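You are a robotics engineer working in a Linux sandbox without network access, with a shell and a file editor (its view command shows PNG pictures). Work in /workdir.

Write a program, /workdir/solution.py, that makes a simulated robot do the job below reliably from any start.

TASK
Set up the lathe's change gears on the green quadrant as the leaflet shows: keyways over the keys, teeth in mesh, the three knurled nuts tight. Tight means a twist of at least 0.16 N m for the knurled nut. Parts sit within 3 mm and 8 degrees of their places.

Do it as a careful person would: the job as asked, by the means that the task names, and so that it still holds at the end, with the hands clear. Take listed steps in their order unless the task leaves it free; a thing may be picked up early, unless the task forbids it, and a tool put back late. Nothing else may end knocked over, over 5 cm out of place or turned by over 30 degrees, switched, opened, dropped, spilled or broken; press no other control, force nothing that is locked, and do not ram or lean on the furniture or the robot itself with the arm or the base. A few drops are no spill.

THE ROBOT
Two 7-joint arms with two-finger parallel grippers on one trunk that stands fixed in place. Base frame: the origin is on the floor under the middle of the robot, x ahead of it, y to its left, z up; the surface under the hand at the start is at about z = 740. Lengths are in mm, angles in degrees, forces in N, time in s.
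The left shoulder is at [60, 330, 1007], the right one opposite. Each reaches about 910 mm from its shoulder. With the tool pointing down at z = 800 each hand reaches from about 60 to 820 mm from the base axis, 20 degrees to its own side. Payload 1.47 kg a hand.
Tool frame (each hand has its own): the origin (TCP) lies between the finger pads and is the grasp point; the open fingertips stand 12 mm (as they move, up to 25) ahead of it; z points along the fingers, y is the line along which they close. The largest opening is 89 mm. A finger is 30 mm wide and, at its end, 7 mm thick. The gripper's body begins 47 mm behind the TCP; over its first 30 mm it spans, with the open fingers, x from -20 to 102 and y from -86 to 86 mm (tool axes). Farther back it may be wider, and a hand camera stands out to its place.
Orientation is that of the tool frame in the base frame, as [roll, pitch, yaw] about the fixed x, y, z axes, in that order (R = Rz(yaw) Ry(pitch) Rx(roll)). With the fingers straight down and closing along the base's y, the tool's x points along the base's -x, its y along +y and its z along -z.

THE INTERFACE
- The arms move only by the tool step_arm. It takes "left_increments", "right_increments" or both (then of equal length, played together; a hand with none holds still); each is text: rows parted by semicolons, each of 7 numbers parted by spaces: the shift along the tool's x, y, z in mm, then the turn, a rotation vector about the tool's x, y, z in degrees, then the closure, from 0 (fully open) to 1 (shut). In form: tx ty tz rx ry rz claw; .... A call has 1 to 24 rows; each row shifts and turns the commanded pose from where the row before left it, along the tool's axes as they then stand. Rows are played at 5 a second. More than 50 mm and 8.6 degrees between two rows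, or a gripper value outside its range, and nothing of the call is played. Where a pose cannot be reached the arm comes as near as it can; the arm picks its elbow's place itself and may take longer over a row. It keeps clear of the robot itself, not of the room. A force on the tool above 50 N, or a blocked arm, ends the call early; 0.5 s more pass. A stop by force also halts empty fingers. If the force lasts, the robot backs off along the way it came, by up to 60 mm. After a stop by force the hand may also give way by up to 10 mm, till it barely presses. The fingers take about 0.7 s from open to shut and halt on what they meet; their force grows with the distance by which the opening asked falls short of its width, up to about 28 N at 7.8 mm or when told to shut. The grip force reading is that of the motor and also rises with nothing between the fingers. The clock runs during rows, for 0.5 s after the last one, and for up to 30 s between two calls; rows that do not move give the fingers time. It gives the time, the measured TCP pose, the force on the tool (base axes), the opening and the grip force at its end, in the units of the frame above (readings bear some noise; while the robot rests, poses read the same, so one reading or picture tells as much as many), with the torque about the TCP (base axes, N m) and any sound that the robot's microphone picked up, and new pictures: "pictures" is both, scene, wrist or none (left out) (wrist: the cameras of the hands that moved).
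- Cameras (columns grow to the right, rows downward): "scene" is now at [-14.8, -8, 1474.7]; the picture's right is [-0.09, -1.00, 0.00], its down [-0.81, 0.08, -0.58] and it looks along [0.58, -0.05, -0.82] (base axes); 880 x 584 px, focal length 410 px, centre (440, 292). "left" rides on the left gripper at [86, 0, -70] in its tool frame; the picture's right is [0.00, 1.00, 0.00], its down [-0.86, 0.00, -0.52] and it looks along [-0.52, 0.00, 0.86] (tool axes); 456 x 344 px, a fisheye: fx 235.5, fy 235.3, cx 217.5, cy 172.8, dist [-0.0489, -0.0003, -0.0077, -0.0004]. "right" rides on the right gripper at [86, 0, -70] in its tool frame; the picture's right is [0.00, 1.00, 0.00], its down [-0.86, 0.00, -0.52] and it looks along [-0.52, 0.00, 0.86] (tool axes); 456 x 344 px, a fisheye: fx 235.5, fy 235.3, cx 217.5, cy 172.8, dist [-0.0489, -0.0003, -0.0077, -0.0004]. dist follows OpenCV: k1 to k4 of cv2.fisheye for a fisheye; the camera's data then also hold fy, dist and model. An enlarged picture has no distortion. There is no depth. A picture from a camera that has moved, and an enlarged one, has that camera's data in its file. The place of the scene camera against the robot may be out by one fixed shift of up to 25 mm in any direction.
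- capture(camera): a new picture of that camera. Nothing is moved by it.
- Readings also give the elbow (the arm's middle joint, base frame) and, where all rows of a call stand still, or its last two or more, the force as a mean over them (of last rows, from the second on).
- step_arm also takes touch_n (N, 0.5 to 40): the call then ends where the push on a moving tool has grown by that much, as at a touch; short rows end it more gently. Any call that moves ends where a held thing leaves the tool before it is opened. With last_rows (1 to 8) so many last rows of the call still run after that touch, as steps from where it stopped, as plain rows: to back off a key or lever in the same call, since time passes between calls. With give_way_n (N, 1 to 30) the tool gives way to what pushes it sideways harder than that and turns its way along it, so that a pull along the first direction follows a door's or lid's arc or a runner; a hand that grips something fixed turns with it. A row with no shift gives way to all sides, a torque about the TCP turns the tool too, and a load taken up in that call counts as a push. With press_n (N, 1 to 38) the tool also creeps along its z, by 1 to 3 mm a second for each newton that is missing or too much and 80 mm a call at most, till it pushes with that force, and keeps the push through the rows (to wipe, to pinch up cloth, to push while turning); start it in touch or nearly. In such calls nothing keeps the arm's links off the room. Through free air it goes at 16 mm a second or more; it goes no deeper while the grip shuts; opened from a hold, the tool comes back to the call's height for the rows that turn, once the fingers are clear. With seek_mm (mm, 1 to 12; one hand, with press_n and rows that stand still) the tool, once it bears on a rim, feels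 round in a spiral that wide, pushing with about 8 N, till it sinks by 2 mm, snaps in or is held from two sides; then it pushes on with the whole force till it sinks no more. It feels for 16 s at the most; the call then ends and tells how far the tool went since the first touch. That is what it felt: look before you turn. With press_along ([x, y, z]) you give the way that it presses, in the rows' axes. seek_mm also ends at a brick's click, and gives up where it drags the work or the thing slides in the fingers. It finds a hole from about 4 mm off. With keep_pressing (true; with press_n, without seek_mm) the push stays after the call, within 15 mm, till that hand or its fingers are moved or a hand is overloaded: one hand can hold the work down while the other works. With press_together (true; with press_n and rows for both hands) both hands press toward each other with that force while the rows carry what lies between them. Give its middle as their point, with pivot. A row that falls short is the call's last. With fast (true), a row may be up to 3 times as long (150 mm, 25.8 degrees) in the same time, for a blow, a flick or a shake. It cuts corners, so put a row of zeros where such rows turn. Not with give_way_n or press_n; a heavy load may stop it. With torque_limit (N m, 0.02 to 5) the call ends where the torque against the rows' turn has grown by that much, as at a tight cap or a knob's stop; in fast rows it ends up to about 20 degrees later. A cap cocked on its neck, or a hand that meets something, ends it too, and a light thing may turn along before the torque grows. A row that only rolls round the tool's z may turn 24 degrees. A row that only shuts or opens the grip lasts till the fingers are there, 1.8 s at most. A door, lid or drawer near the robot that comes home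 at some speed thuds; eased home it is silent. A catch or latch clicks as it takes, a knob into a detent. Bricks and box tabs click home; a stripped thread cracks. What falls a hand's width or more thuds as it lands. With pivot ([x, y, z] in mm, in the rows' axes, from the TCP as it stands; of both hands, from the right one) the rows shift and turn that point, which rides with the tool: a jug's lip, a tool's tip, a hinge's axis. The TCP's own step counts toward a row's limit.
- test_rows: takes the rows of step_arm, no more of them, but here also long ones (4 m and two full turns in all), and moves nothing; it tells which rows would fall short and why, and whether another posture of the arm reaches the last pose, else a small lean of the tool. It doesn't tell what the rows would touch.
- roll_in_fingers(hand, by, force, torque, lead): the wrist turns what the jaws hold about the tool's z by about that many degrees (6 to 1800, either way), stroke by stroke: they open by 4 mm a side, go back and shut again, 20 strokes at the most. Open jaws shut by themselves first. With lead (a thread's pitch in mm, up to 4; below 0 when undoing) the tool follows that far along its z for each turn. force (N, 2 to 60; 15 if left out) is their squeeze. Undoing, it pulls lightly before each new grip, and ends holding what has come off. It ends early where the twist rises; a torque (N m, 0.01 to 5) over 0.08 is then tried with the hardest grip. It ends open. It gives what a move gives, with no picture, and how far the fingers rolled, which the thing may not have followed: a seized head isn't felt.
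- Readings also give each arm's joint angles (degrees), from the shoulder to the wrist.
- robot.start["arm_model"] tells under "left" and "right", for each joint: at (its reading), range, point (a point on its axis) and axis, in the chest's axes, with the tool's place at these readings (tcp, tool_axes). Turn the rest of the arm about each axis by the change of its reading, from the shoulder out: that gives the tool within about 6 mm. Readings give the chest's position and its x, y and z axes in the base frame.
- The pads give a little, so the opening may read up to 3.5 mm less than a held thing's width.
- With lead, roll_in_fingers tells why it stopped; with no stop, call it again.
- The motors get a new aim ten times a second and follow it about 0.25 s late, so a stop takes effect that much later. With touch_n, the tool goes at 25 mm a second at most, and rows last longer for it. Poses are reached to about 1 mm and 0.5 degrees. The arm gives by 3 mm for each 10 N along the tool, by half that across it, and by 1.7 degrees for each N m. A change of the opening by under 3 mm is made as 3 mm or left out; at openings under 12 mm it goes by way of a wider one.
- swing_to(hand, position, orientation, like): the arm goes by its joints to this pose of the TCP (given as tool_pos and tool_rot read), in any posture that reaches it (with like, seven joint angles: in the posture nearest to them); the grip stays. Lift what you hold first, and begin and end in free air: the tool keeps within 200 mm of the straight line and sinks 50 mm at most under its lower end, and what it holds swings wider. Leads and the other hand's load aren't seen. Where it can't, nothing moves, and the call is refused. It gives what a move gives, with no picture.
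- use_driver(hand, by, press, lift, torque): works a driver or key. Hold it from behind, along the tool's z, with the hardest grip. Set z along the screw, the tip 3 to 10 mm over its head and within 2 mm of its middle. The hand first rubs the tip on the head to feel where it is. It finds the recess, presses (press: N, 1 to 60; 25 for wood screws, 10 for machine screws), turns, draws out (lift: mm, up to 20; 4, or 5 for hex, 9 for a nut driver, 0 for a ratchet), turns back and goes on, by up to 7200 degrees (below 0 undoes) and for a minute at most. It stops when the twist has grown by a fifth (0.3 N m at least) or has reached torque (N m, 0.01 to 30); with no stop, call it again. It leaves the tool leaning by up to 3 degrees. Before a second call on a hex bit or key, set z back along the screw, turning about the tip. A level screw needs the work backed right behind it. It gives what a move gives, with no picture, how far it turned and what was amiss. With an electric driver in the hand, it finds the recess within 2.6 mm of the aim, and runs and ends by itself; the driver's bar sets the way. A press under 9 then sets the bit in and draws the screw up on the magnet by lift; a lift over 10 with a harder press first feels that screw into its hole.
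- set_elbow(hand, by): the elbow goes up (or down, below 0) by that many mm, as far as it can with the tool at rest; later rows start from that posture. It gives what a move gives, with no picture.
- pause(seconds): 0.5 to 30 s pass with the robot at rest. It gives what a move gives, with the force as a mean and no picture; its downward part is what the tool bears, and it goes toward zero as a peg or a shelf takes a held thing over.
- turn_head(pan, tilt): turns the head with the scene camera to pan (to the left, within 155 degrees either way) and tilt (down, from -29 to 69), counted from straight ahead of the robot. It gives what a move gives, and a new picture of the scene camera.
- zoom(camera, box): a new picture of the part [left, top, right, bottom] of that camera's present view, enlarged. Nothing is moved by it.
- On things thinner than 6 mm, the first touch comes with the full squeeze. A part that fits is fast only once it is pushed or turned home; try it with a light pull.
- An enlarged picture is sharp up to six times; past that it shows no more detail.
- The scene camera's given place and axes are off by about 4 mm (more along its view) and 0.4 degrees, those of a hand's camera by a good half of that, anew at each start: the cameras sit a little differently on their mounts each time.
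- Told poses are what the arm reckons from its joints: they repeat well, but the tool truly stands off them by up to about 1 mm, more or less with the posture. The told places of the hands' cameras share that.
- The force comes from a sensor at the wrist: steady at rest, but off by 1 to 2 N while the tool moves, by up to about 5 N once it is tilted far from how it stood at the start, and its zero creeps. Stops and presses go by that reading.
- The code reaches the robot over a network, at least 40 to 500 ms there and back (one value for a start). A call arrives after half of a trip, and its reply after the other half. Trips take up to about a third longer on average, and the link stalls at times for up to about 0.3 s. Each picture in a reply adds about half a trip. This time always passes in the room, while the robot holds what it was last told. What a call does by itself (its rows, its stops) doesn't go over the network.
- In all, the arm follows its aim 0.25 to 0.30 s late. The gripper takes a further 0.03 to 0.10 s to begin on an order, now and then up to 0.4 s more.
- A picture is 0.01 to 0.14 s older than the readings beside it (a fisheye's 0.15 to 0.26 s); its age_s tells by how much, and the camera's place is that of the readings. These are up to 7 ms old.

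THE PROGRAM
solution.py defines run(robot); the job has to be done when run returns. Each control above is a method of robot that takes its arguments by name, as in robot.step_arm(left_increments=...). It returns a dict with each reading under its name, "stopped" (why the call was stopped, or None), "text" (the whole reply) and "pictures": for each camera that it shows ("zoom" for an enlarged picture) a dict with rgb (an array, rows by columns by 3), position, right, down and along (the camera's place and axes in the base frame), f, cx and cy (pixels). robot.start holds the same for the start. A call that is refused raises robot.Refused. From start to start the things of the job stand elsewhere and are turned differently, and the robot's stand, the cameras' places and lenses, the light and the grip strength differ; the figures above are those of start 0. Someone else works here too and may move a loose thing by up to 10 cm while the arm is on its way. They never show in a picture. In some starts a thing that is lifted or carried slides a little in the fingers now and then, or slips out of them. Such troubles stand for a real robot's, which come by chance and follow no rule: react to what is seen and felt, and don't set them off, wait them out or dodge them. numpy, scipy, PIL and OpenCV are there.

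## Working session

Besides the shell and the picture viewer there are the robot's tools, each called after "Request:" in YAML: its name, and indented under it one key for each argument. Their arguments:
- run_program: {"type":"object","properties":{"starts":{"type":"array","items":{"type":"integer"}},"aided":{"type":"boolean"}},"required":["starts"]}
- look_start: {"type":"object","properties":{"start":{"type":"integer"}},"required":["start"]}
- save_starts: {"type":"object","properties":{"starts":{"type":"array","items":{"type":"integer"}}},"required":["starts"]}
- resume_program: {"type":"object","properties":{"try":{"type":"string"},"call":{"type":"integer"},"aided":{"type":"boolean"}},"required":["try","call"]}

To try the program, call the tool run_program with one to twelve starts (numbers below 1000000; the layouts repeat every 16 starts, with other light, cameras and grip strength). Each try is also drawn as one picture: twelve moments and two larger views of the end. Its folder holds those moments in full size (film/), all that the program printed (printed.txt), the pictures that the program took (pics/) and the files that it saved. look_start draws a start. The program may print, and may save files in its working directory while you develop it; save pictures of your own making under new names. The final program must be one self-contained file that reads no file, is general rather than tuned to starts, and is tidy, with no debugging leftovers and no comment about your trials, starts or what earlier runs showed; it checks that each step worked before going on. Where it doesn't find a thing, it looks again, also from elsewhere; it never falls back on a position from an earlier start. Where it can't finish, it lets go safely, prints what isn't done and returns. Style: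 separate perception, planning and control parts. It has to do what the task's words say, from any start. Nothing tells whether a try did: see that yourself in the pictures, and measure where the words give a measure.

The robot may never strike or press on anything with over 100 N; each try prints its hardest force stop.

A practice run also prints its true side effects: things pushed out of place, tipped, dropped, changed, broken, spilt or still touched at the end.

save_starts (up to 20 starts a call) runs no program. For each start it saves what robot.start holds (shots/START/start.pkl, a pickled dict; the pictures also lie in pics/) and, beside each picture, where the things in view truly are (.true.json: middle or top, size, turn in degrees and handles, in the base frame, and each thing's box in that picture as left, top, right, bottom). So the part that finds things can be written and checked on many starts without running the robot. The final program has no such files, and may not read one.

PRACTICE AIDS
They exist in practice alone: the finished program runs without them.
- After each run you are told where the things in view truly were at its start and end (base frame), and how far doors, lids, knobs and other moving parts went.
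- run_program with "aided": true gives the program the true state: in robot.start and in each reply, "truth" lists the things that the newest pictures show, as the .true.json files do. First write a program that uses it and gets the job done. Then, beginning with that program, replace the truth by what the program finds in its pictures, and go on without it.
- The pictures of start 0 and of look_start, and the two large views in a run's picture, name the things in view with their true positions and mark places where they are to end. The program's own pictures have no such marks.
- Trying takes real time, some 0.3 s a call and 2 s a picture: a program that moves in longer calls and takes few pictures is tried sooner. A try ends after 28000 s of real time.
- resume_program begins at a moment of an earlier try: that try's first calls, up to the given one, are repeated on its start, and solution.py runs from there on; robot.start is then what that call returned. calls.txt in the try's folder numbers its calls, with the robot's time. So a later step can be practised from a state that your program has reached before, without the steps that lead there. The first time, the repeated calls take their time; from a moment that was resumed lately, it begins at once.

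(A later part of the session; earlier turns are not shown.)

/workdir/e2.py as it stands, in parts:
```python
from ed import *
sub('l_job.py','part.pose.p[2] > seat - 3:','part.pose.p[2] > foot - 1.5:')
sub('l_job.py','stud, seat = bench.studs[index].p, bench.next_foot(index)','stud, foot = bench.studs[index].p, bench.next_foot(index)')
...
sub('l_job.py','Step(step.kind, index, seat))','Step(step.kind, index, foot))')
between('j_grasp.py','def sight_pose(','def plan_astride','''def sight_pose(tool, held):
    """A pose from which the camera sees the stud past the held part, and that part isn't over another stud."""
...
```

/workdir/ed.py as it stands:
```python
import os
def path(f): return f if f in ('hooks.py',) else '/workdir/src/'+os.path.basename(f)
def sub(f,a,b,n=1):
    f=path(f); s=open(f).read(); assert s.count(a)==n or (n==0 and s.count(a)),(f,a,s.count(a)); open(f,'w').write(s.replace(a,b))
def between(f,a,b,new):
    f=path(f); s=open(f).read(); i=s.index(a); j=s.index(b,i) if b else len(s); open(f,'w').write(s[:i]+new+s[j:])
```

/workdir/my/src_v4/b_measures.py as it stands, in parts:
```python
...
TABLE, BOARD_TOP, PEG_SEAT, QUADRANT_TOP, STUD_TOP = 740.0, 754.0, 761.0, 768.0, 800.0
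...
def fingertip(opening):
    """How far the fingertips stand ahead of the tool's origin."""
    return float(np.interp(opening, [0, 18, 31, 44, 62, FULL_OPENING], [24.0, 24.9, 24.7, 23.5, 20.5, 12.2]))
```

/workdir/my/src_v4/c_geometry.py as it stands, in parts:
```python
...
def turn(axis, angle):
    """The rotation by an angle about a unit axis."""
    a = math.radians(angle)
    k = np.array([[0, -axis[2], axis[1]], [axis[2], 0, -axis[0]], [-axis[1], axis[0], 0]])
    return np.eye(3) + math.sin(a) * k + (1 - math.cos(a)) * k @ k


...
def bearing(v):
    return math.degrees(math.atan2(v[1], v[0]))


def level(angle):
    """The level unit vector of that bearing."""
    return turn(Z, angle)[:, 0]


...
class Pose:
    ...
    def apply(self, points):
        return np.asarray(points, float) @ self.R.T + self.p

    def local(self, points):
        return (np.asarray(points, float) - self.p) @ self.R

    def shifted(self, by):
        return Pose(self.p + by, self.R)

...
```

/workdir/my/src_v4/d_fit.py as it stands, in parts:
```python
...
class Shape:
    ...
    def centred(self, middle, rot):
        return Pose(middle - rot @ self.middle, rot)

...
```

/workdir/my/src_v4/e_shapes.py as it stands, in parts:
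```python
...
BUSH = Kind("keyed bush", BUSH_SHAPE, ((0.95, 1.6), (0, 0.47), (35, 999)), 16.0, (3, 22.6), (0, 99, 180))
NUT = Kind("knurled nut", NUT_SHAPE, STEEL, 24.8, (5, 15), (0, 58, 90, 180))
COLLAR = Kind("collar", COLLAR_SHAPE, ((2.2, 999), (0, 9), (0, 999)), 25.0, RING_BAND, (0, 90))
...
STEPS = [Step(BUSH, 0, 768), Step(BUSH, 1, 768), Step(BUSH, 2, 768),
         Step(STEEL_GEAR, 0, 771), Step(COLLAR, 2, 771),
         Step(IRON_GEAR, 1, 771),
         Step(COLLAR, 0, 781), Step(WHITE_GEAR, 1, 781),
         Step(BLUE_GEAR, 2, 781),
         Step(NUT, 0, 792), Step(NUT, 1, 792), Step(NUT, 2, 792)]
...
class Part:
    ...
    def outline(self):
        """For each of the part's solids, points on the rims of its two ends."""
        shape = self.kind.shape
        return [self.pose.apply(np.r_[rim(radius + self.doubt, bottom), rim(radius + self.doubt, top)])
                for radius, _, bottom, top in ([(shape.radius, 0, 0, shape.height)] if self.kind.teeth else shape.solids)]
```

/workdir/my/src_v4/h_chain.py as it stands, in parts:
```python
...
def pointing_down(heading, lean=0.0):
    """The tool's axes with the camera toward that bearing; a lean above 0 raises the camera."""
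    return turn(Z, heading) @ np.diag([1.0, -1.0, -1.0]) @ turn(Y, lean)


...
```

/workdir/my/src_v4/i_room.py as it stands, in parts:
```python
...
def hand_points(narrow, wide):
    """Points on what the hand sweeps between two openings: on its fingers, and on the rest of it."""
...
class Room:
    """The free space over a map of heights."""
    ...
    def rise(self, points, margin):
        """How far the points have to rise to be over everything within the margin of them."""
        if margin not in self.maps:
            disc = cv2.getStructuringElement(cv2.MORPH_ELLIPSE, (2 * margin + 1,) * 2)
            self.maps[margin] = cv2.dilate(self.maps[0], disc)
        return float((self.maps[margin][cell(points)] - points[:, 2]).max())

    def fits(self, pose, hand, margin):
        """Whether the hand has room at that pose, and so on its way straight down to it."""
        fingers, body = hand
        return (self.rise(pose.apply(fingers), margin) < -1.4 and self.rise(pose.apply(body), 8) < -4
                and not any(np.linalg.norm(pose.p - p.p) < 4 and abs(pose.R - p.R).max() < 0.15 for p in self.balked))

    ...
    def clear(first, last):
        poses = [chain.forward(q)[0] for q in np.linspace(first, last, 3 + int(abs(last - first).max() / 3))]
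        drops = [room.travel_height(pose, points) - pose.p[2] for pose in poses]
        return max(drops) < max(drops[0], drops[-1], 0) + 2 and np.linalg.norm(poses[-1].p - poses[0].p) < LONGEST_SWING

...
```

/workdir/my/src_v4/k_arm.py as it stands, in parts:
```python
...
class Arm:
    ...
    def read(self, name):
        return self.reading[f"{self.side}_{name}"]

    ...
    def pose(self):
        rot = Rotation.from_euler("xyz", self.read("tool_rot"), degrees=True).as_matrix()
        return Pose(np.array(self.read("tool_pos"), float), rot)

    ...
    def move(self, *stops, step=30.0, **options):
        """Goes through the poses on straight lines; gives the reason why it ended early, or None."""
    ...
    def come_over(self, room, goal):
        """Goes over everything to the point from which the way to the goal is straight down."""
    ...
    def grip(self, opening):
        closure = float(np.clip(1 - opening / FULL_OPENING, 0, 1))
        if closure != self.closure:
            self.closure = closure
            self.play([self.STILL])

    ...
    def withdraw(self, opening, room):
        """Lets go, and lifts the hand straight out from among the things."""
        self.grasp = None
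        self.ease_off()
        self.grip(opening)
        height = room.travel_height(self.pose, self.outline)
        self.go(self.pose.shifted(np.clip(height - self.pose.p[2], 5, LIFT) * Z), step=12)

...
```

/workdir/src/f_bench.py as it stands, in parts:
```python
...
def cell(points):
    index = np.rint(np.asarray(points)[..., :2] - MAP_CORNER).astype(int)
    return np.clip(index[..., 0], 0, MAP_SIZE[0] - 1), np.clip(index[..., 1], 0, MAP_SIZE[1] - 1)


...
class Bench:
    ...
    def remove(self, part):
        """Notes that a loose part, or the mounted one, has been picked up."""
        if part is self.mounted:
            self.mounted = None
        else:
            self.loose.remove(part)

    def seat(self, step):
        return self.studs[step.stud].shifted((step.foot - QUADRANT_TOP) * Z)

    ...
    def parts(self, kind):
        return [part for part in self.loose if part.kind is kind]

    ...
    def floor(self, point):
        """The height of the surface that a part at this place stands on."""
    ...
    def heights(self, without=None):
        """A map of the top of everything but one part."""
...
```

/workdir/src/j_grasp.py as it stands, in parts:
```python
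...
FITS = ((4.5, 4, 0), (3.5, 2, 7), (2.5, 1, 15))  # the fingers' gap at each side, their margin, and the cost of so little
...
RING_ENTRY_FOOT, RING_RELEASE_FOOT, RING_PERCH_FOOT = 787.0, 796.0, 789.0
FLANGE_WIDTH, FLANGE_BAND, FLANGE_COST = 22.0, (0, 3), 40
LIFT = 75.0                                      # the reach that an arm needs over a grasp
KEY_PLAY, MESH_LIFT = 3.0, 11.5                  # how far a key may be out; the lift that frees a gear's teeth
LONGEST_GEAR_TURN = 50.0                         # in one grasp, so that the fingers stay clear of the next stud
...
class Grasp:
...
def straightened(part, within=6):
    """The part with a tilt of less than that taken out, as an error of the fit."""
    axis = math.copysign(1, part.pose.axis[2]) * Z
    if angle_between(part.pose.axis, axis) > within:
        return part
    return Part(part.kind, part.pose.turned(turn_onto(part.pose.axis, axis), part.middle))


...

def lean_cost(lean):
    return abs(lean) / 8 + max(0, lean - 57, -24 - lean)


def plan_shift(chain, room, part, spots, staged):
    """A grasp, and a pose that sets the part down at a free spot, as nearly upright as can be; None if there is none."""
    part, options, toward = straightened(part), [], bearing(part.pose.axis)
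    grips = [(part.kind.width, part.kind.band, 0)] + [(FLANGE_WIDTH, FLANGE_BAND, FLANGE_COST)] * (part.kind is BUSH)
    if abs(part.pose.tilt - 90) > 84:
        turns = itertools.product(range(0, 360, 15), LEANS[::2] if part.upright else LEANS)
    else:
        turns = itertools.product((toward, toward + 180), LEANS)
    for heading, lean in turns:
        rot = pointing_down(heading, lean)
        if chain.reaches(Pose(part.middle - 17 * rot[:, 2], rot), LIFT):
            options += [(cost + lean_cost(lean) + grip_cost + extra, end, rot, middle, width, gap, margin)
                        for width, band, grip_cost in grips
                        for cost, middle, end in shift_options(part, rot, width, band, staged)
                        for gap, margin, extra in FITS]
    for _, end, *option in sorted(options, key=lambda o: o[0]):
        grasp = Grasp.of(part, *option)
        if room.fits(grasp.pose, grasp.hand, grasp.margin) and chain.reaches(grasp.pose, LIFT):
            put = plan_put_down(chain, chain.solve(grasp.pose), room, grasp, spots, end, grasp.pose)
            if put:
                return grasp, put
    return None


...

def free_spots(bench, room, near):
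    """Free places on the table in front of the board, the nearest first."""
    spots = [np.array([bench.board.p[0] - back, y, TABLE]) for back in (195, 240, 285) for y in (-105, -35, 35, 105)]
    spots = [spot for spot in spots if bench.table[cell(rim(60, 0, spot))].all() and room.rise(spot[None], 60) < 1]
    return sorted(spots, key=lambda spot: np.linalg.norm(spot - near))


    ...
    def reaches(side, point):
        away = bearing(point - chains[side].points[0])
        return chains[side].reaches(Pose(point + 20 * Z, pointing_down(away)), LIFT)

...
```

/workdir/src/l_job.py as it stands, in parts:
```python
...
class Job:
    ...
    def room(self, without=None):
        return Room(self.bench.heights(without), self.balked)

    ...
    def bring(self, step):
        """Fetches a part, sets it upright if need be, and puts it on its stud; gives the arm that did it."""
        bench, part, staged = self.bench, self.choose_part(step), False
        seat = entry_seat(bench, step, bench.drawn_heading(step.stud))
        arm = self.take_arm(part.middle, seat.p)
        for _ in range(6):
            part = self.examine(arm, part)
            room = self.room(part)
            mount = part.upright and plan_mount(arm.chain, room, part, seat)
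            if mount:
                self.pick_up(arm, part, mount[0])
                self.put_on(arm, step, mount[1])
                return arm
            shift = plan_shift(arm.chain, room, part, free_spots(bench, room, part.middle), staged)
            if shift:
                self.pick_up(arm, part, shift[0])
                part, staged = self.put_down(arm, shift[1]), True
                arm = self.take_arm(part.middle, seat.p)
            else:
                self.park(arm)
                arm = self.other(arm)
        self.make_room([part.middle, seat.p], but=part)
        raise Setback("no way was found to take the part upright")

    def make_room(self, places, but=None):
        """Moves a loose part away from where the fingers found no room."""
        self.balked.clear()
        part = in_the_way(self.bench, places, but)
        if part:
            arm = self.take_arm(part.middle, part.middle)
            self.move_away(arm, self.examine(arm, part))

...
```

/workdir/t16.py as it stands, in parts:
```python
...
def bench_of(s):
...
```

```bash
cd /workdir; cat src/h_chain.py; cat t16.py | head -60; cat lib.py
```

```text
# ======================================================================================================
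# Planning: what the arms reach
# ======================================================================================================

def pointing_down(heading, lean=0.0):
    """The tool's axes with the camera toward that bearing; a lean above 0 raises the camera."""
    return turn(Z, heading) @ np.diag([1.0, -1.0, -1.0]) @ turn(Y, lean)


class Chain:
    """An arm's joints, with the elbow kept up and leaning inward, away from whatever stands beside the robot."""
    WRIST, ELBOW_LEAN, WIDEST_BEARING = 247.0, 22.0, 24.0
    UNFOLDED = np.array([25.0, 0, 0, 105, 0, 75, 0])  # a posture that lies between any other and those for work

    def __init__(self, start, side):
        model = start["arm_model"][side]
        chest = Pose(np.array(start["chest position"]), Rotation.from_matrix(np.array(start["chest axes"]).T).as_matrix())
        self.at, self.range = np.array(model["at"]), np.array(model["range"])
        self.points, self.axes = chest.apply(model["point"]), unit(np.array(model["axis"]) @ chest.R.T)
        self.tool = chest @ Pose(np.array(model["tcp"]), Rotation.from_matrix(np.array(model["tool_axes"]).T).as_matrix())
        self.outward = math.copysign(1, self.points[0][1])
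        self.roll = math.copysign(1, self.axes[6] @ self.tool.axis)  # the last joint's sense about the tool's z

    def forward(self, joints):
        """The tool's pose, and each joint's point and axis."""
        rot, shift, points, axes = np.eye(3), np.zeros(3), [], []
        for point, axis, angle in zip(self.points, self.axes, joints - self.at):
            points.append(rot @ point + shift)
            axes.append(rot @ axis)
            step = turn(axis, angle)
            shift, rot = shift + rot @ (point - step @ point), rot @ step
        return Pose(shift, rot) @ self.tool, np.array(points), np.array(axes)

    def solve(self, pose, near=None):
        """The joint angles for this pose, or None."""
        outward = self.outward * bearing(pose.p - self.WRIST * pose.axis - self.points[0])
        if outward > self.WIDEST_BEARING:
            return None
        if near is None:
            joints = np.array([50 - outward, 30, -50, 100, 25, 65, 0])
            tool, _, axes = self.forward(joints)
            joints[6] = bearing([tool.R[:, 0] @ pose.R[:, 0], np.cross(tool.R[:, 0], pose.R[:, 0]) @ axes[6]])
        else:
            joints = np.array(near, float)
        for _ in range(30):
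            tool, points, axes = self.forward(joints)
            lean = self.outward * math.sin(math.radians(self.ELBOW_LEAN)) - axes[3, 2]
            miss = np.r_[pose.p - tool.p, 200 * np.radians(turn_vector(pose.R @ tool.R.T)), 200 * lean]
            if np.linalg.norm(miss) < 0.5:
                if near is None:
                    joints[6] = wrap(joints[6])
                return joints
            leans = np.r_[np.cross(axes[:3], axes[3])[:, 2], np.zeros(4)]
            slopes = np.c_[np.cross(axes, tool.p - points), 200 * axes, 200 * leans].T
            step = np.degrees(np.linalg.solve(slopes.T @ slopes + 25 * np.eye(7), slopes.T @ miss))
            joints += step / max(1, abs(step).max() / 20)
        return None

    def allows(self, joints, spare=8):
        """Whether the joints are that far clear of their stops, of the stretched elbow and of the straight wrist."""
        return (joints is not None and np.all(abs(joints - self.range.mean(1)) < np.ptp(self.range, axis=1) / 2 - spare)
                and joints[1] > 0 and joints[3] > 25 + spare and joints[5] > 7 + spare and abs(joints[4]) < 138 - spare)

    def reaches(self, pose, lift=0.0):
        """Whether the arm reaches the pose, and can lift the tool from there by so much."""
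        joints = self.solve(pose)
        return self.allows(joints) and self.allows(self.solve(pose.shifted(lift * Z), joints))

    def along(self, poses, joints):
        """The joint angles for each pose of a path, from those angles on; None if the arm can't keep to the path."""
        postures = []
        for pose in poses:
            joints = self.solve(pose, joints)
            if joints is None or len(postures) > 3 and not self.allows(joints, 1):
                return None
            postures.append(joints)
        return postures
exec(open('lib.py').read())
import json; FLIP=len(sys.argv)>2
def truth_part(t):
    k=KIND[t['name']]; tilt=t.get('tilt',0)
    R=turn(Z,t['yaw']-90) if tilt<4 or tilt>176 and 0 else turn(Z,t['yaw']-90)@turn(Y,tilt)
    return Part(k,k.shape.centred(np.array(t['centre'],float),R))
def bench_of(s):
    T=json.load(open(sorted(glob.glob(f'shots/{s}/pics/*scene.true.json'))[0])); T=T if isinstance(T,list) else T.get('things',T)
    q=[t for t in T if t['name']=='gear quadrant'][0]['centre']; B=Bench(Pose(np.array([q[0]+25,q[1],754.]),turn(Z,180)))
    for t in T:
        if 4<t.get('tilt',0)<176 and t['name'] in KIND and (level(t['yaw']-90)[0]>0)!=((t['centre'][0]>q[0])!=FLIP): t['yaw']+=180
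    for t in T:
        if 4<t.get('tilt',0)<30 and t['name']=='knurled nut' and t['centre'][0]<q[0]: t['yaw']=90
    B.loose=[truth_part(t) for t in T if t['name'] in KIND]
    for p in B.loose:
        if p.pose.tilt<4: p.pose.p[2]=B.floor(p.pose.p)
    l=([t for t in T if 'leaflet' in t['name']]+[dict(centre=[q[0]+25+205,q[1],873],yaw=-90)])[0]; L=Pose(np.array(l['centre'],float),turn(Z,l['yaw']+90)).local(np.dstack([MAP_CELLS,np.zeros(MAP_SIZE)]))
    B.leaflet=((abs(L[...,1])<230)*np.clip(2.1*(L[...,0]+68),0,270)).astype(np.float32)
    c,p0=pickle.load(open('my/clutter.pkl','rb')); B.clutter=np.roll(c,np.rint(B.board.p-p0)[:2].astype(int),(0,1))
    st=pickle.load(open(f'shots/{s}/start.pkl','rb')); return B,{h:Chain(st,h) for h in('left','right')}
if __name__=='__main__':
  for s in eval(sys.argv[1]):
    B,C=bench_of(s); out=[]; t0=time.time()
    for step in STEPS:
        part=[p for p in B.loose if p.kind is step.kind][0]; staged=False; txt=step.kind.name[:2]
        h=None
        for it in range(7):
            room=Room(B.heights(part)); seat=Pose(np.r_[B.studs[step.stud].p[:2],ENTRY_FOOT.get(step.kind,RING_ENTRY_FOOT)],turn(Z,B.drawn_heading(step.stud)))
            h=h or choose_side(C,part.middle,seat.p)
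            looks=plan_looks(C[h],Room(B.heights()),carried_points(FULL_OPENING),part.middle,[(30,-60,80),(30,60,80)])
            if not looks: txt+=' NOLOOK'
            elif looks[0].tilt<179: txt+=' L%d/%d'%(looks[0].heading,180-looks[0].tilt)
            m=plan_mount(C[h],room,part,seat) if part.upright else None
            if m:
                g,e=m; txt+=' %s%d'%(h[0],round(g.pose.heading))+(' x%d'%g.held.middle[0] if g.held.middle[0].round() else '')+(' m%d'%g.margin if g.margin<4 else '')
                goal=sight_pose(e@g.held.pose.inverse(),g.held)
            else:
                m=plan_shift(C[h],room,part,free_spots(B,room,part.middle),staged)
                if not m: txt+=' SWAP'; h='left' if h=='right' else 'right'; continue
                g,goal=m; new=g.held.moved(goal); lean=lambda p:round(math.degrees(math.asin(p.R[2,0])))
                txt+=' [%s%d/%d w%d m%d>%d/%d t%d]'%(h[0],round(g.pose.heading),lean(g.pose),g.width,g.margin,round(goal.heading),lean(goal),new.pose.tilt)
            if looks and not plan_route(C[h],C[h].solve(looks[1]),Room(B.heights()),looks[1],g.pose,carried_points(g.opening)): txt+=' NOWAY1'
            if not plan_route(C[h],C[h].solve(g.pose),room,g.pose,goal,carried_points(g.opening,g.held)): txt+=' NOWAY2'
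            if not txt.rstrip(' NOWAY12').endswith(']'): break
            rest=min(step.kind.rests,key=lambda r:abs(r-new.pose.tilt)); R=turn(Z,bearing(new.pose.axis))@turn(Y,rest) if rest else turn(Z,new.pose.heading)
            part.pose=step.kind.shape.centred(np.r_[new.middle[:2],740+step.kind.shape.depth(R)],R); staged=True; h=None
        B.loose.remove(part); B.done.append(step); B.studs[step.stud]=Pose(B.studs[step.stud].p,seat.R); out+=[txt] if len(txt)>9 else []
    print(s,'%.0fs'%(time.time()-t0),'|'.join(out),flush=True)
import glob,pickle,sys,time
for f in sorted(glob.glob('/workdir/src/*.py')): exec(compile(open(f).read(),f,'exec'))
np.set_printoptions(precision=2,suppress=True,linewidth=200)
KIND={'keyed bush':BUSH,'knurled nut':NUT,'small steel gear':STEEL_GEAR,'large iron gear':IRON_GEAR,'white nylon gear':WHITE_GEAR,'blue nylon gear':BLUE_GEAR,'spacer collar':COLLAR}
def draw(shape,pose,view,im=None,k=2,col=(255,0,255)):
    if im is None: im=cv2.resize(view.rgb,None,fx=k,fy=k,interpolation=cv2.INTER_CUBIC)
    for u in shape.edges(pose,view)[1]: cv2.circle(im,tuple(np.rint((u+.5)*k-.5).astype(int)),1,col,-1)
    return im
def save(name,im): cv2.imwrite(name+'.png',im[...,::-1])
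def mosaic(d,k=4.5):
    sc=[e for e in d['idx'] if e['tag']=='scene'][0]['pic']; T=[e['pic'] for e in d['idx'] if e['tag']=='tile']
    f=sc['f']*k; c=np.array([sc['cx'],sc['cy']])*k; size=(int(880*k),int(584*k)); out=cv2.resize(sc['rgb'],size,interpolation=cv2.INTER_CUBIC); base=out.copy()
    for t in T:
        s=f/t['f']; M=np.array([[s,0,c[0]-.5-s*(t['cx']-.5)],[0,s,c[1]-.5-s*(t['cy']-.5)]])
        g=cv2.warpAffine(base,M,(880,584),flags=cv2.WARP_INVERSE_MAP).mean((0,1))/t['rgb'].mean((0,1))
        cv2.warpAffine(np.clip(t['rgb']*g,0,255).astype(np.uint8),M,size,out,cv2.INTER_LINEAR,cv2.BORDER_TRANSPARENT)
    return View(out,told_camera(sc),f,c-.5),View.of(sc)
def mosaic(d):
    w=View.of([e for e in d['idx'] if e['tag']=='scene'][0]['pic']); return stitch(w,[View.of(e['pic']) for e in d['idx'] if e['tag']=='tile']),w
```

```bash
cd /workdir; python3 -c "
import cv2,numpy as np
a=cv2.imread('runs/034_start77/f042_insp.jpg'); b=cv2.imread('runs/034_start82/f026_insp.jpg')
im=np.vstack([a,b]); cv2.imwrite('my/v1.png',cv2.resize(im,None,fx=0.8,fy=0.8)); print(im.shape)"; for r in 025 029; do echo == $r; grep -h "SETBACK" runs/${r}_start*/log.txt | grep -c slipped; done; grep -B6 "SETBACK the part slipped" runs/029_start*/log.txt runs/025_start*/log.txt | grep -A0 "SETBACK\| sw " | cut -c1-170 | tail -40
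```

```text
(1368, 1368, 3)
== 025
5
== 029
2
runs/029_start51/log.txt-    #481 898 r sw [ 731.2 -103.8  813.6] h1.8 t15.0 e0.5 dq2 w 34.0 
--
runs/029_start51/log.txt:SETBACK the part slipped out of the fingers < bring pick_up go move play call
--
runs/029_start51/log.txt-    #534 1029 r sw [ 731.  -101.7  813.2] h0.5 t14.8 e0.3 dq1 w 33.7 
--
runs/029_start51/log.txt:SETBACK the part slipped out of the fingers < bring pick_up go move play call
--
runs/025_start38/log.txt-    #292 490 l sw [589.9  25.9 834.4] h270.4 t0.6 e1.5 dq4 w 0.0 stopped (left hand): the held thing left the tool; the commanded pose is now the
--
runs/025_start38/log.txt:SETBACK the part slipped out of the fingers < put_on sight travel come_over swing call
--
runs/025_start42/log.txt-    #85 157 r sw [441.6  94.  811.8] h264.6 t0.1 e0.2 dq0 w 22.0 
--
runs/025_start42/log.txt:SETBACK the part slipped out of the fingers < travel come_over go move play call
--
runs/025_start45/log.txt-    #60 127 l sw [527.7  30.3 813.3] h179.8 t11.9 e1.0 dq4 w 24.9 
--
runs/025_start45/log.txt:SETBACK the part slipped out of the fingers < put_down come_over go move play call
--
runs/025_start45/log.txt-    #136 265 l sw [521.5  92.  820. ] h21.7 t128.7 e0.5 dq0 w 25.3 
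runs/025_start45/log.txt-    #137 267 l sw [519.3  78.7 814.9] h57.1 t119.8 e0.3 dq0 w 25.3 
--
runs/025_start45/log.txt:SETBACK the part slipped out of the fingers < bring pick_up go move play call
--
runs/025_start46/log.txt-    #705 1395 r sw [ 483.8 -398.4  811.5] h79.7 t0.1 e0.4 dq3 w 33.5 
--
runs/025_start46/log.txt:SETBACK the part slipped out of the fingers < bring pick_up go move play call
```

View /workdir/my/v1.png

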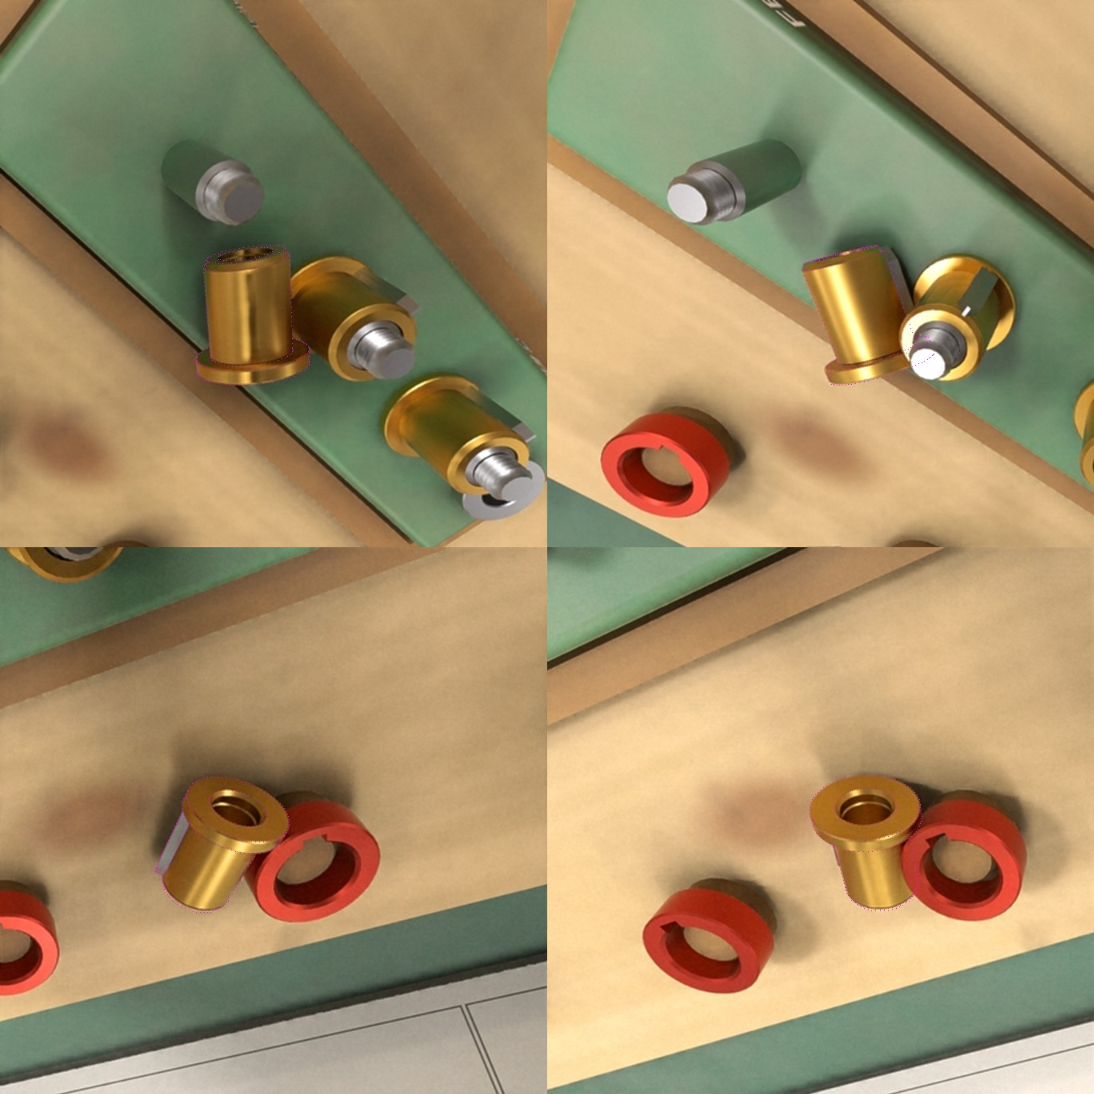

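```bash
cd /workdir; cat > e3.py <<'EOF'
from ed import *
sub('j_grasp.py','''def lean_cost(lean):''','''def end_options(part):
    """The ways of holding a lying part by its two ends, which only serve to lay it down elsewhere."""
    width, toward = part.kind.shape.height, bearing(part.pose.axis)
    ways = itertools.product((90, -90), (0, -15, 15, 30), range(-12, 13, 3), (3, 5, 7), FITS)
    return [(END_COST + abs(x) - depth + abs(lean) / 3 + extra, 0, pointing_down(toward + side, lean),
             np.array([x, 0, fingertip(width) - depth]), width, gap, margin)
            for side, lean, x, depth, (gap, margin, extra) in ways if abs(part.pose.tilt - 90) < 15]


def lean_cost(lean):''')
sub('j_grasp.py','''    part, options, toward = straightened(part), [], bearing(part.pose.axis)
''','''    part, options, toward = straightened(part), end_options(part), bearing(part.pose.axis)
''')
sub('j_grasp.py','''FLANGE_WIDTH, FLANGE_BAND, FLANGE_COST = 22.0, (0, 3), 40
''','''FLANGE_WIDTH, FLANGE_BAND = 22.0, (0, 3)
FLANGE_COST, END_COST = 40, 400                  # of taking a bush by its flange, and any part by its ends
''')
EOF
python3 e3.py; ./build.sh
cat > t30.py <<'EOF'
exec(open('t16.py').read().split("if __name__")[0])
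import random
# random drops of bushes, nuts and collars near the quadrant: how often is there no plan?
rng=np.random.default_rng(1)
def lying(kind,xy,head,B):
    tilt={BUSH:99,NUT:90,COLLAR:90}[kind]; R=turn(Z,head)@turn(Y,tilt)@turn(Z,rng.uniform(0,360))
    z=B.floor(np.r_[xy,0]); return Part(kind,kind.shape.centred(np.r_[xy,z+kind.shape.depth(R)],R))
for s,done,kind in ((13,2,BUSH),(2,2,BUSH),(0,10,NUT),(5,6,COLLAR)):
    B,C=bench_of(s)
    for st in STEPS[:done]: B.loose.remove(B.parts(st.kind)[0]); B.done.append(st)
    B.loose.remove(B.parts(kind)[0]); H=B.heights(); n=0; res=Counter(); fails=[]
    while n<30:
        xy=B.board.apply((rng.uniform(-85,90),rng.uniform(-110,110),0))[:2]; p=lying(kind,xy,rng.uniform(0,360),B)
        pts=p.pose.apply(kind.shape.points)
        if (H[cell(pts)]-pts[:,2]).max()>0.5 or abs(B.floor(p.middle)-PEG_SEAT)<1: continue
        n+=1; room=Room(H); spots=free_spots(B,room,p.middle)
        m=next((m for h in C for m in [plan_shift(C[h],room,p,spots,False)] if m),None)
        r='none' if not m else 'end' if m[0].width==kind.shape.height else 'side'; res[r]+=1
        if not m: fails.append((B.board.local(p.middle).round()[:2].tolist(),round(bearing(p.pose.axis))))
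    print(s,kind.name,dict(res),fails,flush=True)
EOF
timeout 560 python3 t30.py; grep -n "SETBACK the part slipped" -B3 runs/034_start77/log.txt runs/034_start82/log.txt | grep "#" | cut -c1-90 | tail -8
```

```text
2207 solution.py
13 keyed bush {'side': 25, 'end': 4, 'none': 1} [([-50.0, -5.0], 139)]
2 keyed bush {'side': 23, 'end': 5, 'none': 2} [([16.0, -28.0], 42), ([-62.0, -4.0], 129)]
0 knurled nut {'side': 26, 'end': 4} []
5 collar {'end': 8, 'side': 21, 'none': 1} [([2.0, 35.0], -149)]
runs/034_start77/log.txt-168-    #222 479 l 1r [599.3 -91.4 847.1] h37.5 t0.2 F [0.1, -0.8
runs/034_start77/log.txt-169-    #223 481 l 1r [599.3 -91.4 847.1] h37.5 t0.2 F [0.1, -0.8
runs/034_start77/log.txt-216-    #286 611 r 5r [464.3 -36.8 819.9] h60.7 t0.5 F [0.0, 0.1,
runs/034_start77/log.txt-217-    #287 614 r sw [649.  -48.2 846.1] h149.0 t1.1 e42.7 dq22 
runs/034_start77/log.txt-218-    #288 616 r 1r [649.  -51.2 845.5] h148.5 t1.1 F [0.3, 0.1
runs/034_start82/log.txt-135-    #173 315 r 3r [630.1 -43.4 846.6] h207.3 t0.2 F [-0.2, -0
runs/034_start82/log.txt-136-    #174 316 r 1r [630.1 -43.4 846.6] h207.3 t0.2 F [-0.1, -0
runs/034_start82/log.txt-137-    #175 317 r 1r [630.1 -43.4 846.6] h207.3 t0.2 F [-0.1, -0
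```

Request:
save_starts:
  starts: [77,82]

```text
shots/77: start.pkl, pics/000_scene.true.json, pics/000_right.true.json, pics/000_left.true.json
shots/82: start.pkl, pics/000_scene.true.json, pics/000_right.true.json, pics/000_left.true.json
```

```bash
cd /workdir; echo '{"run":"034_start82","step":2,"last":2,"again":1}' > cfg.json
```

```text
(no output)
```

Request:
resume_program:
  try: "034_start82"
  call: 175
  aided: true

```text
start 82: the program ran to its end; ended at 481 s after 97 calls; force stops 0; side effects: none; picture: runs/036_start82/film.png
truly, at the start (base frame, mm): keyed bush middle [742.0, 119.0, 750.0], turned 76.0 degrees; keyed bush middle [519.0, -11.0, 766.0], turned 151.0 degrees; keyed bush middle [470.0, -208.0, 752.0], turned -20.0 degrees; small steel gear middle [660.0, -145.0, 766.0], turned -90.0 degrees; large iron gear middle [655.0, 185.0, 766.0], turned -90.0 degrees; white nylon gear middle [660.0, 95.0, 766.0], turned -90.0 degrees; blue nylon gear middle [655.0, -225.0, 766.0], turned -90.0 degrees; spacer collar middle [677.0, 15.0, 766.0], turned -90.0 degrees; spacer collar middle [677.0, -55.0, 766.0], turned -90.0 degrees; knurled nut middle [485.0, 52.0, 747.0], turned 132.0 degrees; knurled nut middle [461.0, -50.0, 747.0], turned -83.0 degrees; knurled nut middle [489.0, -255.0, 747.0], turned 92.0 degrees; gear quadrant middle [590.0, -20.0, 777.0], turned -90.0 degrees; change gears kit board middle [615.0, -20.0, 752.0], turned -90.0 degrees; orange t-shirt middle [584.0, -422.0, 777.0], its own corners (two of the hem, then the upper outer ends) [[512.0, -421.0, 741.0], [583.0, -408.0, 742.0], [636.0, -511.0, 741.0], [535.0, -348.0, 742.0]], the middle of its top edge [673.0, -433.0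, 745.0], 18% lying open
truly, at the end (base frame, mm): keyed bush middle [590.0, -20.0, 780.0], turned -90.0 degrees; keyed bush middle [590.0, 23.0, 780.0], turned -90.0 degrees; keyed bush middle [590.0, -64.0, 780.0], turned -85.0 degrees; small steel gear middle [660.0, -145.0, 766.0], turned -90.0 degrees; large iron gear middle [655.0, 185.0, 766.0], turned -90.0 degrees; white nylon gear middle [660.0, 95.0, 766.0], turned -90.0 degrees; blue nylon gear middle [655.0, -225.0, 766.0], turned -90.0 degrees; spacer collar middle [678.0, 15.0, 766.0], turned -88.0 degrees; spacer collar middle [677.0, -55.0, 766.0], turned -90.0 degrees; knurled nut middle [485.0, 52.0, 747.0], turned 132.0 degrees; knurled nut middle [461.0, -50.0, 747.0], turned -83.0 degrees; knurled nut middle [489.0, -255.0, 747.0], turned 92.0 degrees; gear quadrant middle [590.0, -20.0, 777.0], turned -90.0 degrees; change gears kit board middle [615.0, -20.0, 752.0], turned -90.0 degrees; gear train leaflet middle [850.0, -5.0, 873.0], turned -90.0 degrees; orange t-shirt middle [584.0, -422.0, 777.0], its own corners (two of the hem, then the upper outer ends) [[512.0, -421.0, 741.0], [583.0, -408.0, 742.0], [636.0, -511.0, 741.0], [535.0, -348.0, 742.0]], the middle of its top edge [673.0, -433.0, 745.0], 18% lying open
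```

```bash
cd /workdir; d=$(ls -d runs/*start82 | tail -1); echo $d; cut -c1-200 $d/log.txt | grep -v " sw " | sed -n 7,45p; echo '{"run":"034_start77","step":2,"last":2,"again":1}' > cfg.json
```

```text
runs/036_start82
STEP 2 keyed bush on stud 3 call 25
  inspect 4.3s keyed bush [670.1  -3.1 763.5] f005_insp [658.8   3.1 764.4] h219.9 t97.8 q0.58 TRUE d[ 0.4  0.6 -0.2] h352 t99
  plan_shift 1.1s ('[665.2 -10.4 780.6] h62.3 t0.0', array([ 9. ,  0. , 17.8]), 24, 3.5, 2, '[412.5 100.2 767.5] h32.3 t0.0', 'tilt 98')
    #32 372 r 1r [701.8  48.4 847.5] h159.9 t12.3 F [-0.1, -0.5, 0.6] Mz 0.02 w 30.8 el -152 j7 -131   
    #35 379 r 9r{'touch_n': 5.0} [665.7 -10.1 780.7] h62.0 t0.1 F [-0.2, 0.0, 0.6] Mz -0.01 w 30.4 el -156 j7 -46   
    #36 380 r 1r [665.7 -10.1 780.8] h62.0 t0.1 F [-0.3, -0.1, 0.7] Mz 0.0 w 23.6 el -156 j7 -46   
    #37 381 r 5r [665.5 -10.  795.7] h62.0 t0.1 F [-0.2, -0.3, 0.2] Mz 0.0 w 23.6 el -158 j7 -46   
    #38 383 r 5r [665.7 -10.5 835.9] h62.0 t0.1 F [0.0, -0.3, 0.2] Mz 0.0 w 23.6 el -164 j7 -45   
    #42 391 r 14r{'touch_n': 3} [411.8 100.3 767.1] h32.0 t0.4 F [-0.2, -0.4, 0.4] Mz 0.0 w 23.6 el -122 j7 -1   
    #43 392 r 1r [411.7 100.3 767.2] h32.0 t0.4 F [-0.3, -0.4, 0.6] Mz 0.0 w 44.0 el -122 j7 -1   
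    #44 394 r 6r [412.1 100.1 810.8] h32.0 t0.4 F [-0.1, -0.2, 0.5] Mz 0.0 w 44.4 el -137 j7 1   
  inspect 3.8s keyed bush [419.5 105.1 749.4] f006_insp [409.1 111.5 750.7] h129.5 t98.4 q0.64 TRUE d[ 0.1  0.9 -1.1] h315 t99
  plan_shift 0.5s ('[426.9  87.1 768. ] h126.0 t123.0', array([-6. ,  0. , 25.8]), 16.0, 4.5, 4, '[404.3 107.5 775.9] h171.0 t24.0', 'tilt 17')
    #51 409 r 1r [449.6 165.  829.1] h180.1 t0.1 F [-0.3, -0.2, 0.5] Mz 0.0 w 25.2 el -109 j7 -143   
    #56 418 r 12r{'touch_n': 5.0} [427.   88.3 767.9] h125.7 t123.1 F [-0.2, -0.3, 0.8] Mz -0.05 w 25.2 el -153 j7 -145   
    #57 418 r 1r [427.4  88.3 768.8] h125.6 t123.0 F [0.5, -0.4, 3.0] Mz -0.04 w 15.6 el -153 j7 -145   
    #58 420 r 5r [427.3  87.9 782.6] h125.7 t123.1 F [-0.1, -0.3, 0.1] Mz -0.06 w 15.6 el -157 j7 -144   
    #59 422 r 5r [427.5  88.3 818.7] h125.7 t123.1 F [-0.1, -0.3, 0.4] Mz -0.04 w 15.6 el -165 j7 -141   
    #67 434 r 15r{'touch_n': 3} [405.3 107.8 776.5] h170.8 t24.3 F [0.1, -0.1, 0.3] Mz -0.01 w 15.6 el -124 j7 -105   
    #68 435 r 1r [405.3 107.8 776.6] h170.8 t24.3 F [0.0, -0.2, 0.5] Mz 0.0 w 36.0 el -124 j7 -105   
    #69 437 r 5r [404.9 107.6 812.3] h170.8 t24.3 F [-0.1, -0.2, 0.4] Mz 0.0 w 36.0 el -141 j7 -106   
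  inspect 0.8s keyed bush [421.2 105.3 755.5] f007_insp [414.8 108.2 739.6] h329.6 t0.2 q0.65 TRUE d[-0.2  1.2 -0.4] h329 t0
  plan_mount 0.1s ('[414.8 108.2 772.4] h309.6 t0.0', array([ 0. ,  0. , 20.8]), 4.5, 4)
    #76 445 r 1r [450.9  45.3 835.6] h179.9 t0.1 F [-0.1, 0.0, 0.5] Mz 0.0 w 24.8 el -160 j7 -153   
    #79 454 r 10r{'touch_n': 5.0} [415.  108.5 772.9] h309.7 t0.2 F [0.0, -0.2, 0.6] Mz 0.0 w 24.8 el -117 j7 81   
    #80 455 r 1r [415.  108.6 773. ] h309.7 t0.3 F [0.0, -0.1, 0.7] Mz 0.01 w 15.6 el -117 j7 81   
    #81 457 r 5r [414.5 108.  787.4] h309.7 t0.3 F [0.1, 0.0, 0.3] Mz -0.02 w 15.6 el -123 j7 82   
    #82 459 r 5r [414.6 108.1 820.3] h309.8 t0.3 F [-0.1, -0.1, 0.3] Mz -0.02 w 15.6 el -136 j7 84   
  held 0.2s f008_held [-0.5  1.   1.9] [-0.1 -0.6  1.2] q0.74
  stack 0.3s f009_stack [590.3 -63.8 768. ] h182.9 t0.0 d [ 0.2 -0.   0. ] q0.57  TRUE d[  0.3 -43.8   0. ] h180 t0
    #88 469 r 6r [590.3 -64.9 838.3] h168.7 t0.1 F [0.3, -0.1, 0.4] Mz 0.0 w 15.6 el -189 j7 -154   
    #89 473 r 15r{'touch_n': 3} [590.2 -64.5 802. ] h168.6 t0.1 F [0.3, 0.0, 0.4] Mz -0.01 w 15.6 el -179 j7 -156   
    #90 474 r 1r [590.2 -64.5 802. ] h168.6 t0.1 F [0.0, 0.0, 0.8] Mz 0.0 w 24.8 el -179 j7 -156   
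    #91 475 r 5r [590.3 -64.9 833.7] h168.6 t0.1 F [0.1, -0.1, 0.5] Mz -0.01 w 24.8 el -187 j7 -155   
  on_stud 0.8s f010_on [589.9 -63.7 767.2] h185.5 t0.3 q0.74 TRUE d[-0.1  0.3 -0.8] h185 t0
END real 217s
```

Request:
resume_program:
  try: "034_start77"
  call: 288
  aided: true

```text
start 77: the program ran to its end; ended at 4092 s after 1566 calls; force stops 0; side effects: none; picture: runs/037_start77/film.png
truly, at the start (base frame, mm): keyed bush middle [523.0, 220.0, 752.0], turned -110.0 degrees; keyed bush middle [528.0, 128.0, 752.0], turned -11.0 degrees; keyed bush middle [542.0, 30.0, 749.0], turned -100.0 degrees; small steel gear middle [710.0, -145.0, 766.0], turned -90.0 degrees; large iron gear middle [705.0, 185.0, 766.0], turned -90.0 degrees; white nylon gear middle [710.0, 95.0, 766.0], turned -90.0 degrees; blue nylon gear middle [705.0, -225.0, 766.0], turned -90.0 degrees; spacer collar middle [727.0, 15.0, 766.0], turned -90.0 degrees; spacer collar middle [727.0, -55.0, 766.0], turned -90.0 degrees; knurled nut middle [529.0, -181.0, 747.0], turned 123.0 degrees; knurled nut middle [779.0, -104.0, 752.0], turned 100.0 degrees; knurled nut middle [579.0, -301.0, 747.0], turned 174.0 degrees; gear quadrant middle [640.0, -20.0, 777.0], turned -90.0 degrees; orange t-shirt middle [634.0, -422.0, 777.0], its own corners (two of the hem, then the upper outer ends) [[562.0, -421.0, 741.0], [633.0, -408.0, 742.0], [686.0, -511.0, 741.0], [585.0, -348.0, 742.0]], the middle of its top edge [723.0, -433.0, 745.0], 18% lying open; change gears kit board middle [665.0, -20.0, 752.0], turned -90.0 degrees
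truly, at the end (base frame, mm): keyed bush middle [651.0, -36.0, 778.0], turned -29.0 degrees; keyed bush middle [640.0, -20.0, 780.0], turned -91.0 degrees; keyed bush middle [640.0, 23.0, 780.0], turned -92.0 degrees; small steel gear middle [710.0, -145.0, 766.0], turned -90.0 degrees; large iron gear middle [705.0, 185.0, 766.0], turned -90.0 degrees; white nylon gear middle [710.0, 95.0, 766.0], turned -90.0 degrees; blue nylon gear middle [705.0, -225.0, 766.0], turned -90.0 degrees; spacer collar middle [727.0, 15.0, 766.0], turned -90.0 degrees; spacer collar middle [727.0, -55.0, 766.0], turned -90.0 degrees; knurled nut middle [529.0, -181.0, 747.0], turned 123.0 degrees; knurled nut middle [779.0, -104.0, 752.0], turned 100.0 degrees; knurled nut middle [579.0, -301.0, 747.0], turned 174.0 degrees; orange t-shirt middle [634.0, -422.0, 777.0], its own corners (two of the hem, then the upper outer ends) [[562.0, -421.0, 741.0], [633.0, -408.0, 742.0], [686.0, -511.0, 741.0], [585.0, -348.0, 742.0]], the middle of its top edge [723.0, -433.0, 745.0], 18% lying open
keyed bush on stud 3: the part isn't where it was seen
keyed bush on stud 3: no way was found to take the part upright
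keyed bush on stud 3: no way was found to take the part upright
keyed bush on stud 3: no way was found to take the part upright
keyed bush on stud 3: no way was found to take the part upright
keyed bush on stud 3: the part isn't where it was seen
keyed bush on stud 3: no way was found to take the part upright
keyed bush on stud 3: no such part is in sight
keyed bush on stud 3: no way was found to take the part upright
keyed bush on stud 3: no way was found to take the part upright
keyed bush on stud 3: no way was found to take the part upright
keyed bush on stud 3: no way was found to take the part upright
STOP keyed bush on stud 3, which failed 12 times
```

```bash
cd /workdir; cat > e4.py <<'EOF'
from ed import *
sub('j_grasp.py','''def free_spots(bench, room, near):''','''def plan_drag(chain, room, part):
    """The tool's pose with the shut fingertips on a part, and the shift that draws it to more room; or None."""
    points, hand = np.concatenate(part.outline()), hand_points(0, 0)

    def crowding(heading):
        return sum(max(0, room.rise(points + far * level(heading), margin)) for far in (5, 15) for margin in (0, 4, 10))

    for heading, ahead, about in itertools.product(sorted(range(0, 360, 15), key=crowding)[:6], (0, 5, 10), (0, 180)):
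        way = level(heading)
        pose = Pose(part.middle + ahead * way + (fingertip(0) + 4) * Z, pointing_down(heading + about))
        if all(room.fits(pose.shifted(far * way), hand, 1) for far in (0, DRAG)) and chain.reaches(pose, LIFT):
            return pose, DRAG * way
    return None


def free_spots(bench, room, near):''')
sub('j_grasp.py','''KEY_PLAY, MESH_LIFT''','''DRAG = 24.0                                      # how far the fingertips draw a part that they can't get round
KEY_PLAY, MESH_LIFT''')
sub('l_job.py','''        self.make_room([part.middle, seat.p], but=part)
''','''        if part.upright or not self.drag(arm, part):
            self.make_room([part.middle, seat.p], but=part)
''')
sub('l_job.py','''    def make_room(self, places, but=None):''','''    def drag(self, arm, part):
        """Draws a part out of a corner with the fingertips; tells whether there was a way to."""
        planned = plan_drag(arm.chain, self.room(part), part)
        if planned:
            pose, shift = planned
            arm.grip(0)
            arm.come_over(self.room(), pose)
            arm.move(pose, step=2, touch_n=2)
            arm.move(arm.pose.shifted(shift), step=3, touch_n=2 * arm.GUARD)
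            arm.withdraw(0, self.room())
            self.ruled_out.clear()
        return planned is not None

    def make_room(self, places, but=None):''')
EOF
python3 e4.py; ./build.sh
cat > t31.py <<'EOF'
exec(open('t16.py').read().split("if __name__")[0])
def lying(kind,xy,head,B):
    tilt={BUSH:99,NUT:90,COLLAR:90}[kind]; R=turn(Z,head)@turn(Y,tilt)
    z=B.floor(np.r_[xy,0]); return Part(kind,kind.shape.centred(np.r_[xy,z+kind.shape.depth(R)],R))
for s,done,kind,spot,h in ((13,2,BUSH,(14.1,15.7),234),(13,2,BUSH,(-50,-5),139),(2,2,BUSH,(16,-28),42),(2,2,BUSH,(-62,-4),129),(5,6,COLLAR,(2,35),-149)):
    B,C=bench_of(s)
    for st in STEPS[:done]: B.loose.remove(B.parts(st.kind)[0]); B.done.append(st)
    B.loose.remove(B.parts(kind)[0]); room=Room(B.heights()); p=lying(kind,B.board.apply((*spot,0))[:2],h,B)
    for side in C:
        t=time.time(); r=plan_drag(C[side],room,p); print(s,spot,side,r and (r[0].p-p.middle,round(r[0].heading),r[1]),'%.1f'%(time.time()-t))
EOF
python3 t31.py
```

```text
2237 solution.py
13 (14.1, 15.7) left (array([ 8.66, -5.  , 28.  ]), -30, array([ 20.78, -12.  ,   0.  ])) 0.1
13 (14.1, 15.7) right (array([ 8.66, -5.  , 28.  ]), -30, array([ 20.78, -12.  ,   0.  ])) 0.0
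13 (-50, -5) left None 0.3
13 (-50, -5) right None 0.2
2 (16, -28) left (array([ 9.66, -2.59, 28.  ]), -15, array([23.18, -6.21,  0.  ])) 0.0
2 (16, -28) right (array([ 9.66, -2.59, 28.  ]), -15, array([23.18, -6.21,  0.  ])) 0.0
2 (-62, -4) left (array([ 0.,  0., 28.]), 180, array([-24.,   0.,   0.])) 0.1
2 (-62, -4) right (array([ 0.,  0., 28.]), 180, array([-24.,   0.,   0.])) 0.0
5 (2, 35) left (array([ 0.,  0., 28.]), -15, array([23.18, -6.21,  0.  ])) 0.1
5 (2, 35) right (array([ 0.,  0., 28.]), -15, array([23.18, -6.21,  0.  ])) 0.0
```

```bash
cd /workdir; cat > e5.py <<'EOF'
from ed import *
between('j_grasp.py','''    for heading, ahead, about in itertools.product(sorted''','''def free_spots''','''    roomiest = sorted(range(0, 360, 15), key=crowding)[:10]
    for heading, ahead, about in itertools.product(roomiest, range(0, 11, 2), (0, 180)):
        way, rise = level(heading), fingertip(0) + part.kind.width / 2 - 2
        pose = Pose(part.middle + ahead * way + rise * Z, pointing_down(heading + about))
        if all(room.fits(pose.shifted(far * way), hand, 1) for far in (0, DRAG)) and chain.reaches(pose, LIFT):
            return pose, DRAG * way
    return None


''')
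sub('j_grasp.py','''fingertips on a part, and the shift that draws it to more room; or None.''','''fingertips on a lying part, and the shift that draws it to more room; or None.''')
EOF
python3 e5.py; ./build.sh; python3 t31.py
```

```text
2238 solution.py
13 (14.1, 15.7) left (array([ 6.93, -4.  , 30.  ]), -30, array([ 20.78, -12.  ,   0.  ])) 0.1
13 (14.1, 15.7) right (array([ 6.93, -4.  , 30.  ]), -30, array([ 20.78, -12.  ,   0.  ])) 0.0
13 (-50, -5) left None 1.2
13 (-50, -5) right None 0.8
2 (16, -28) left (array([ 9.66, -2.59, 30.  ]), -15, array([23.18, -6.21,  0.  ])) 0.1
2 (16, -28) right (array([ 9.66, -2.59, 30.  ]), -15, array([23.18, -6.21,  0.  ])) 0.0
2 (-62, -4) left (array([ 0.,  0., 30.]), 180, array([-24.,   0.,   0.])) 0.1
2 (-62, -4) right (array([ 0.,  0., 30.]), 180, array([-24.,   0.,   0.])) 0.0
5 (2, 35) left (array([ 0. ,  0. , 34.5]), -15, array([23.18, -6.21,  0.  ])) 0.1
5 (2, 35) right (array([ 0. ,  0. , 34.5]), -15, array([23.18, -6.21,  0.  ])) 0.0
```

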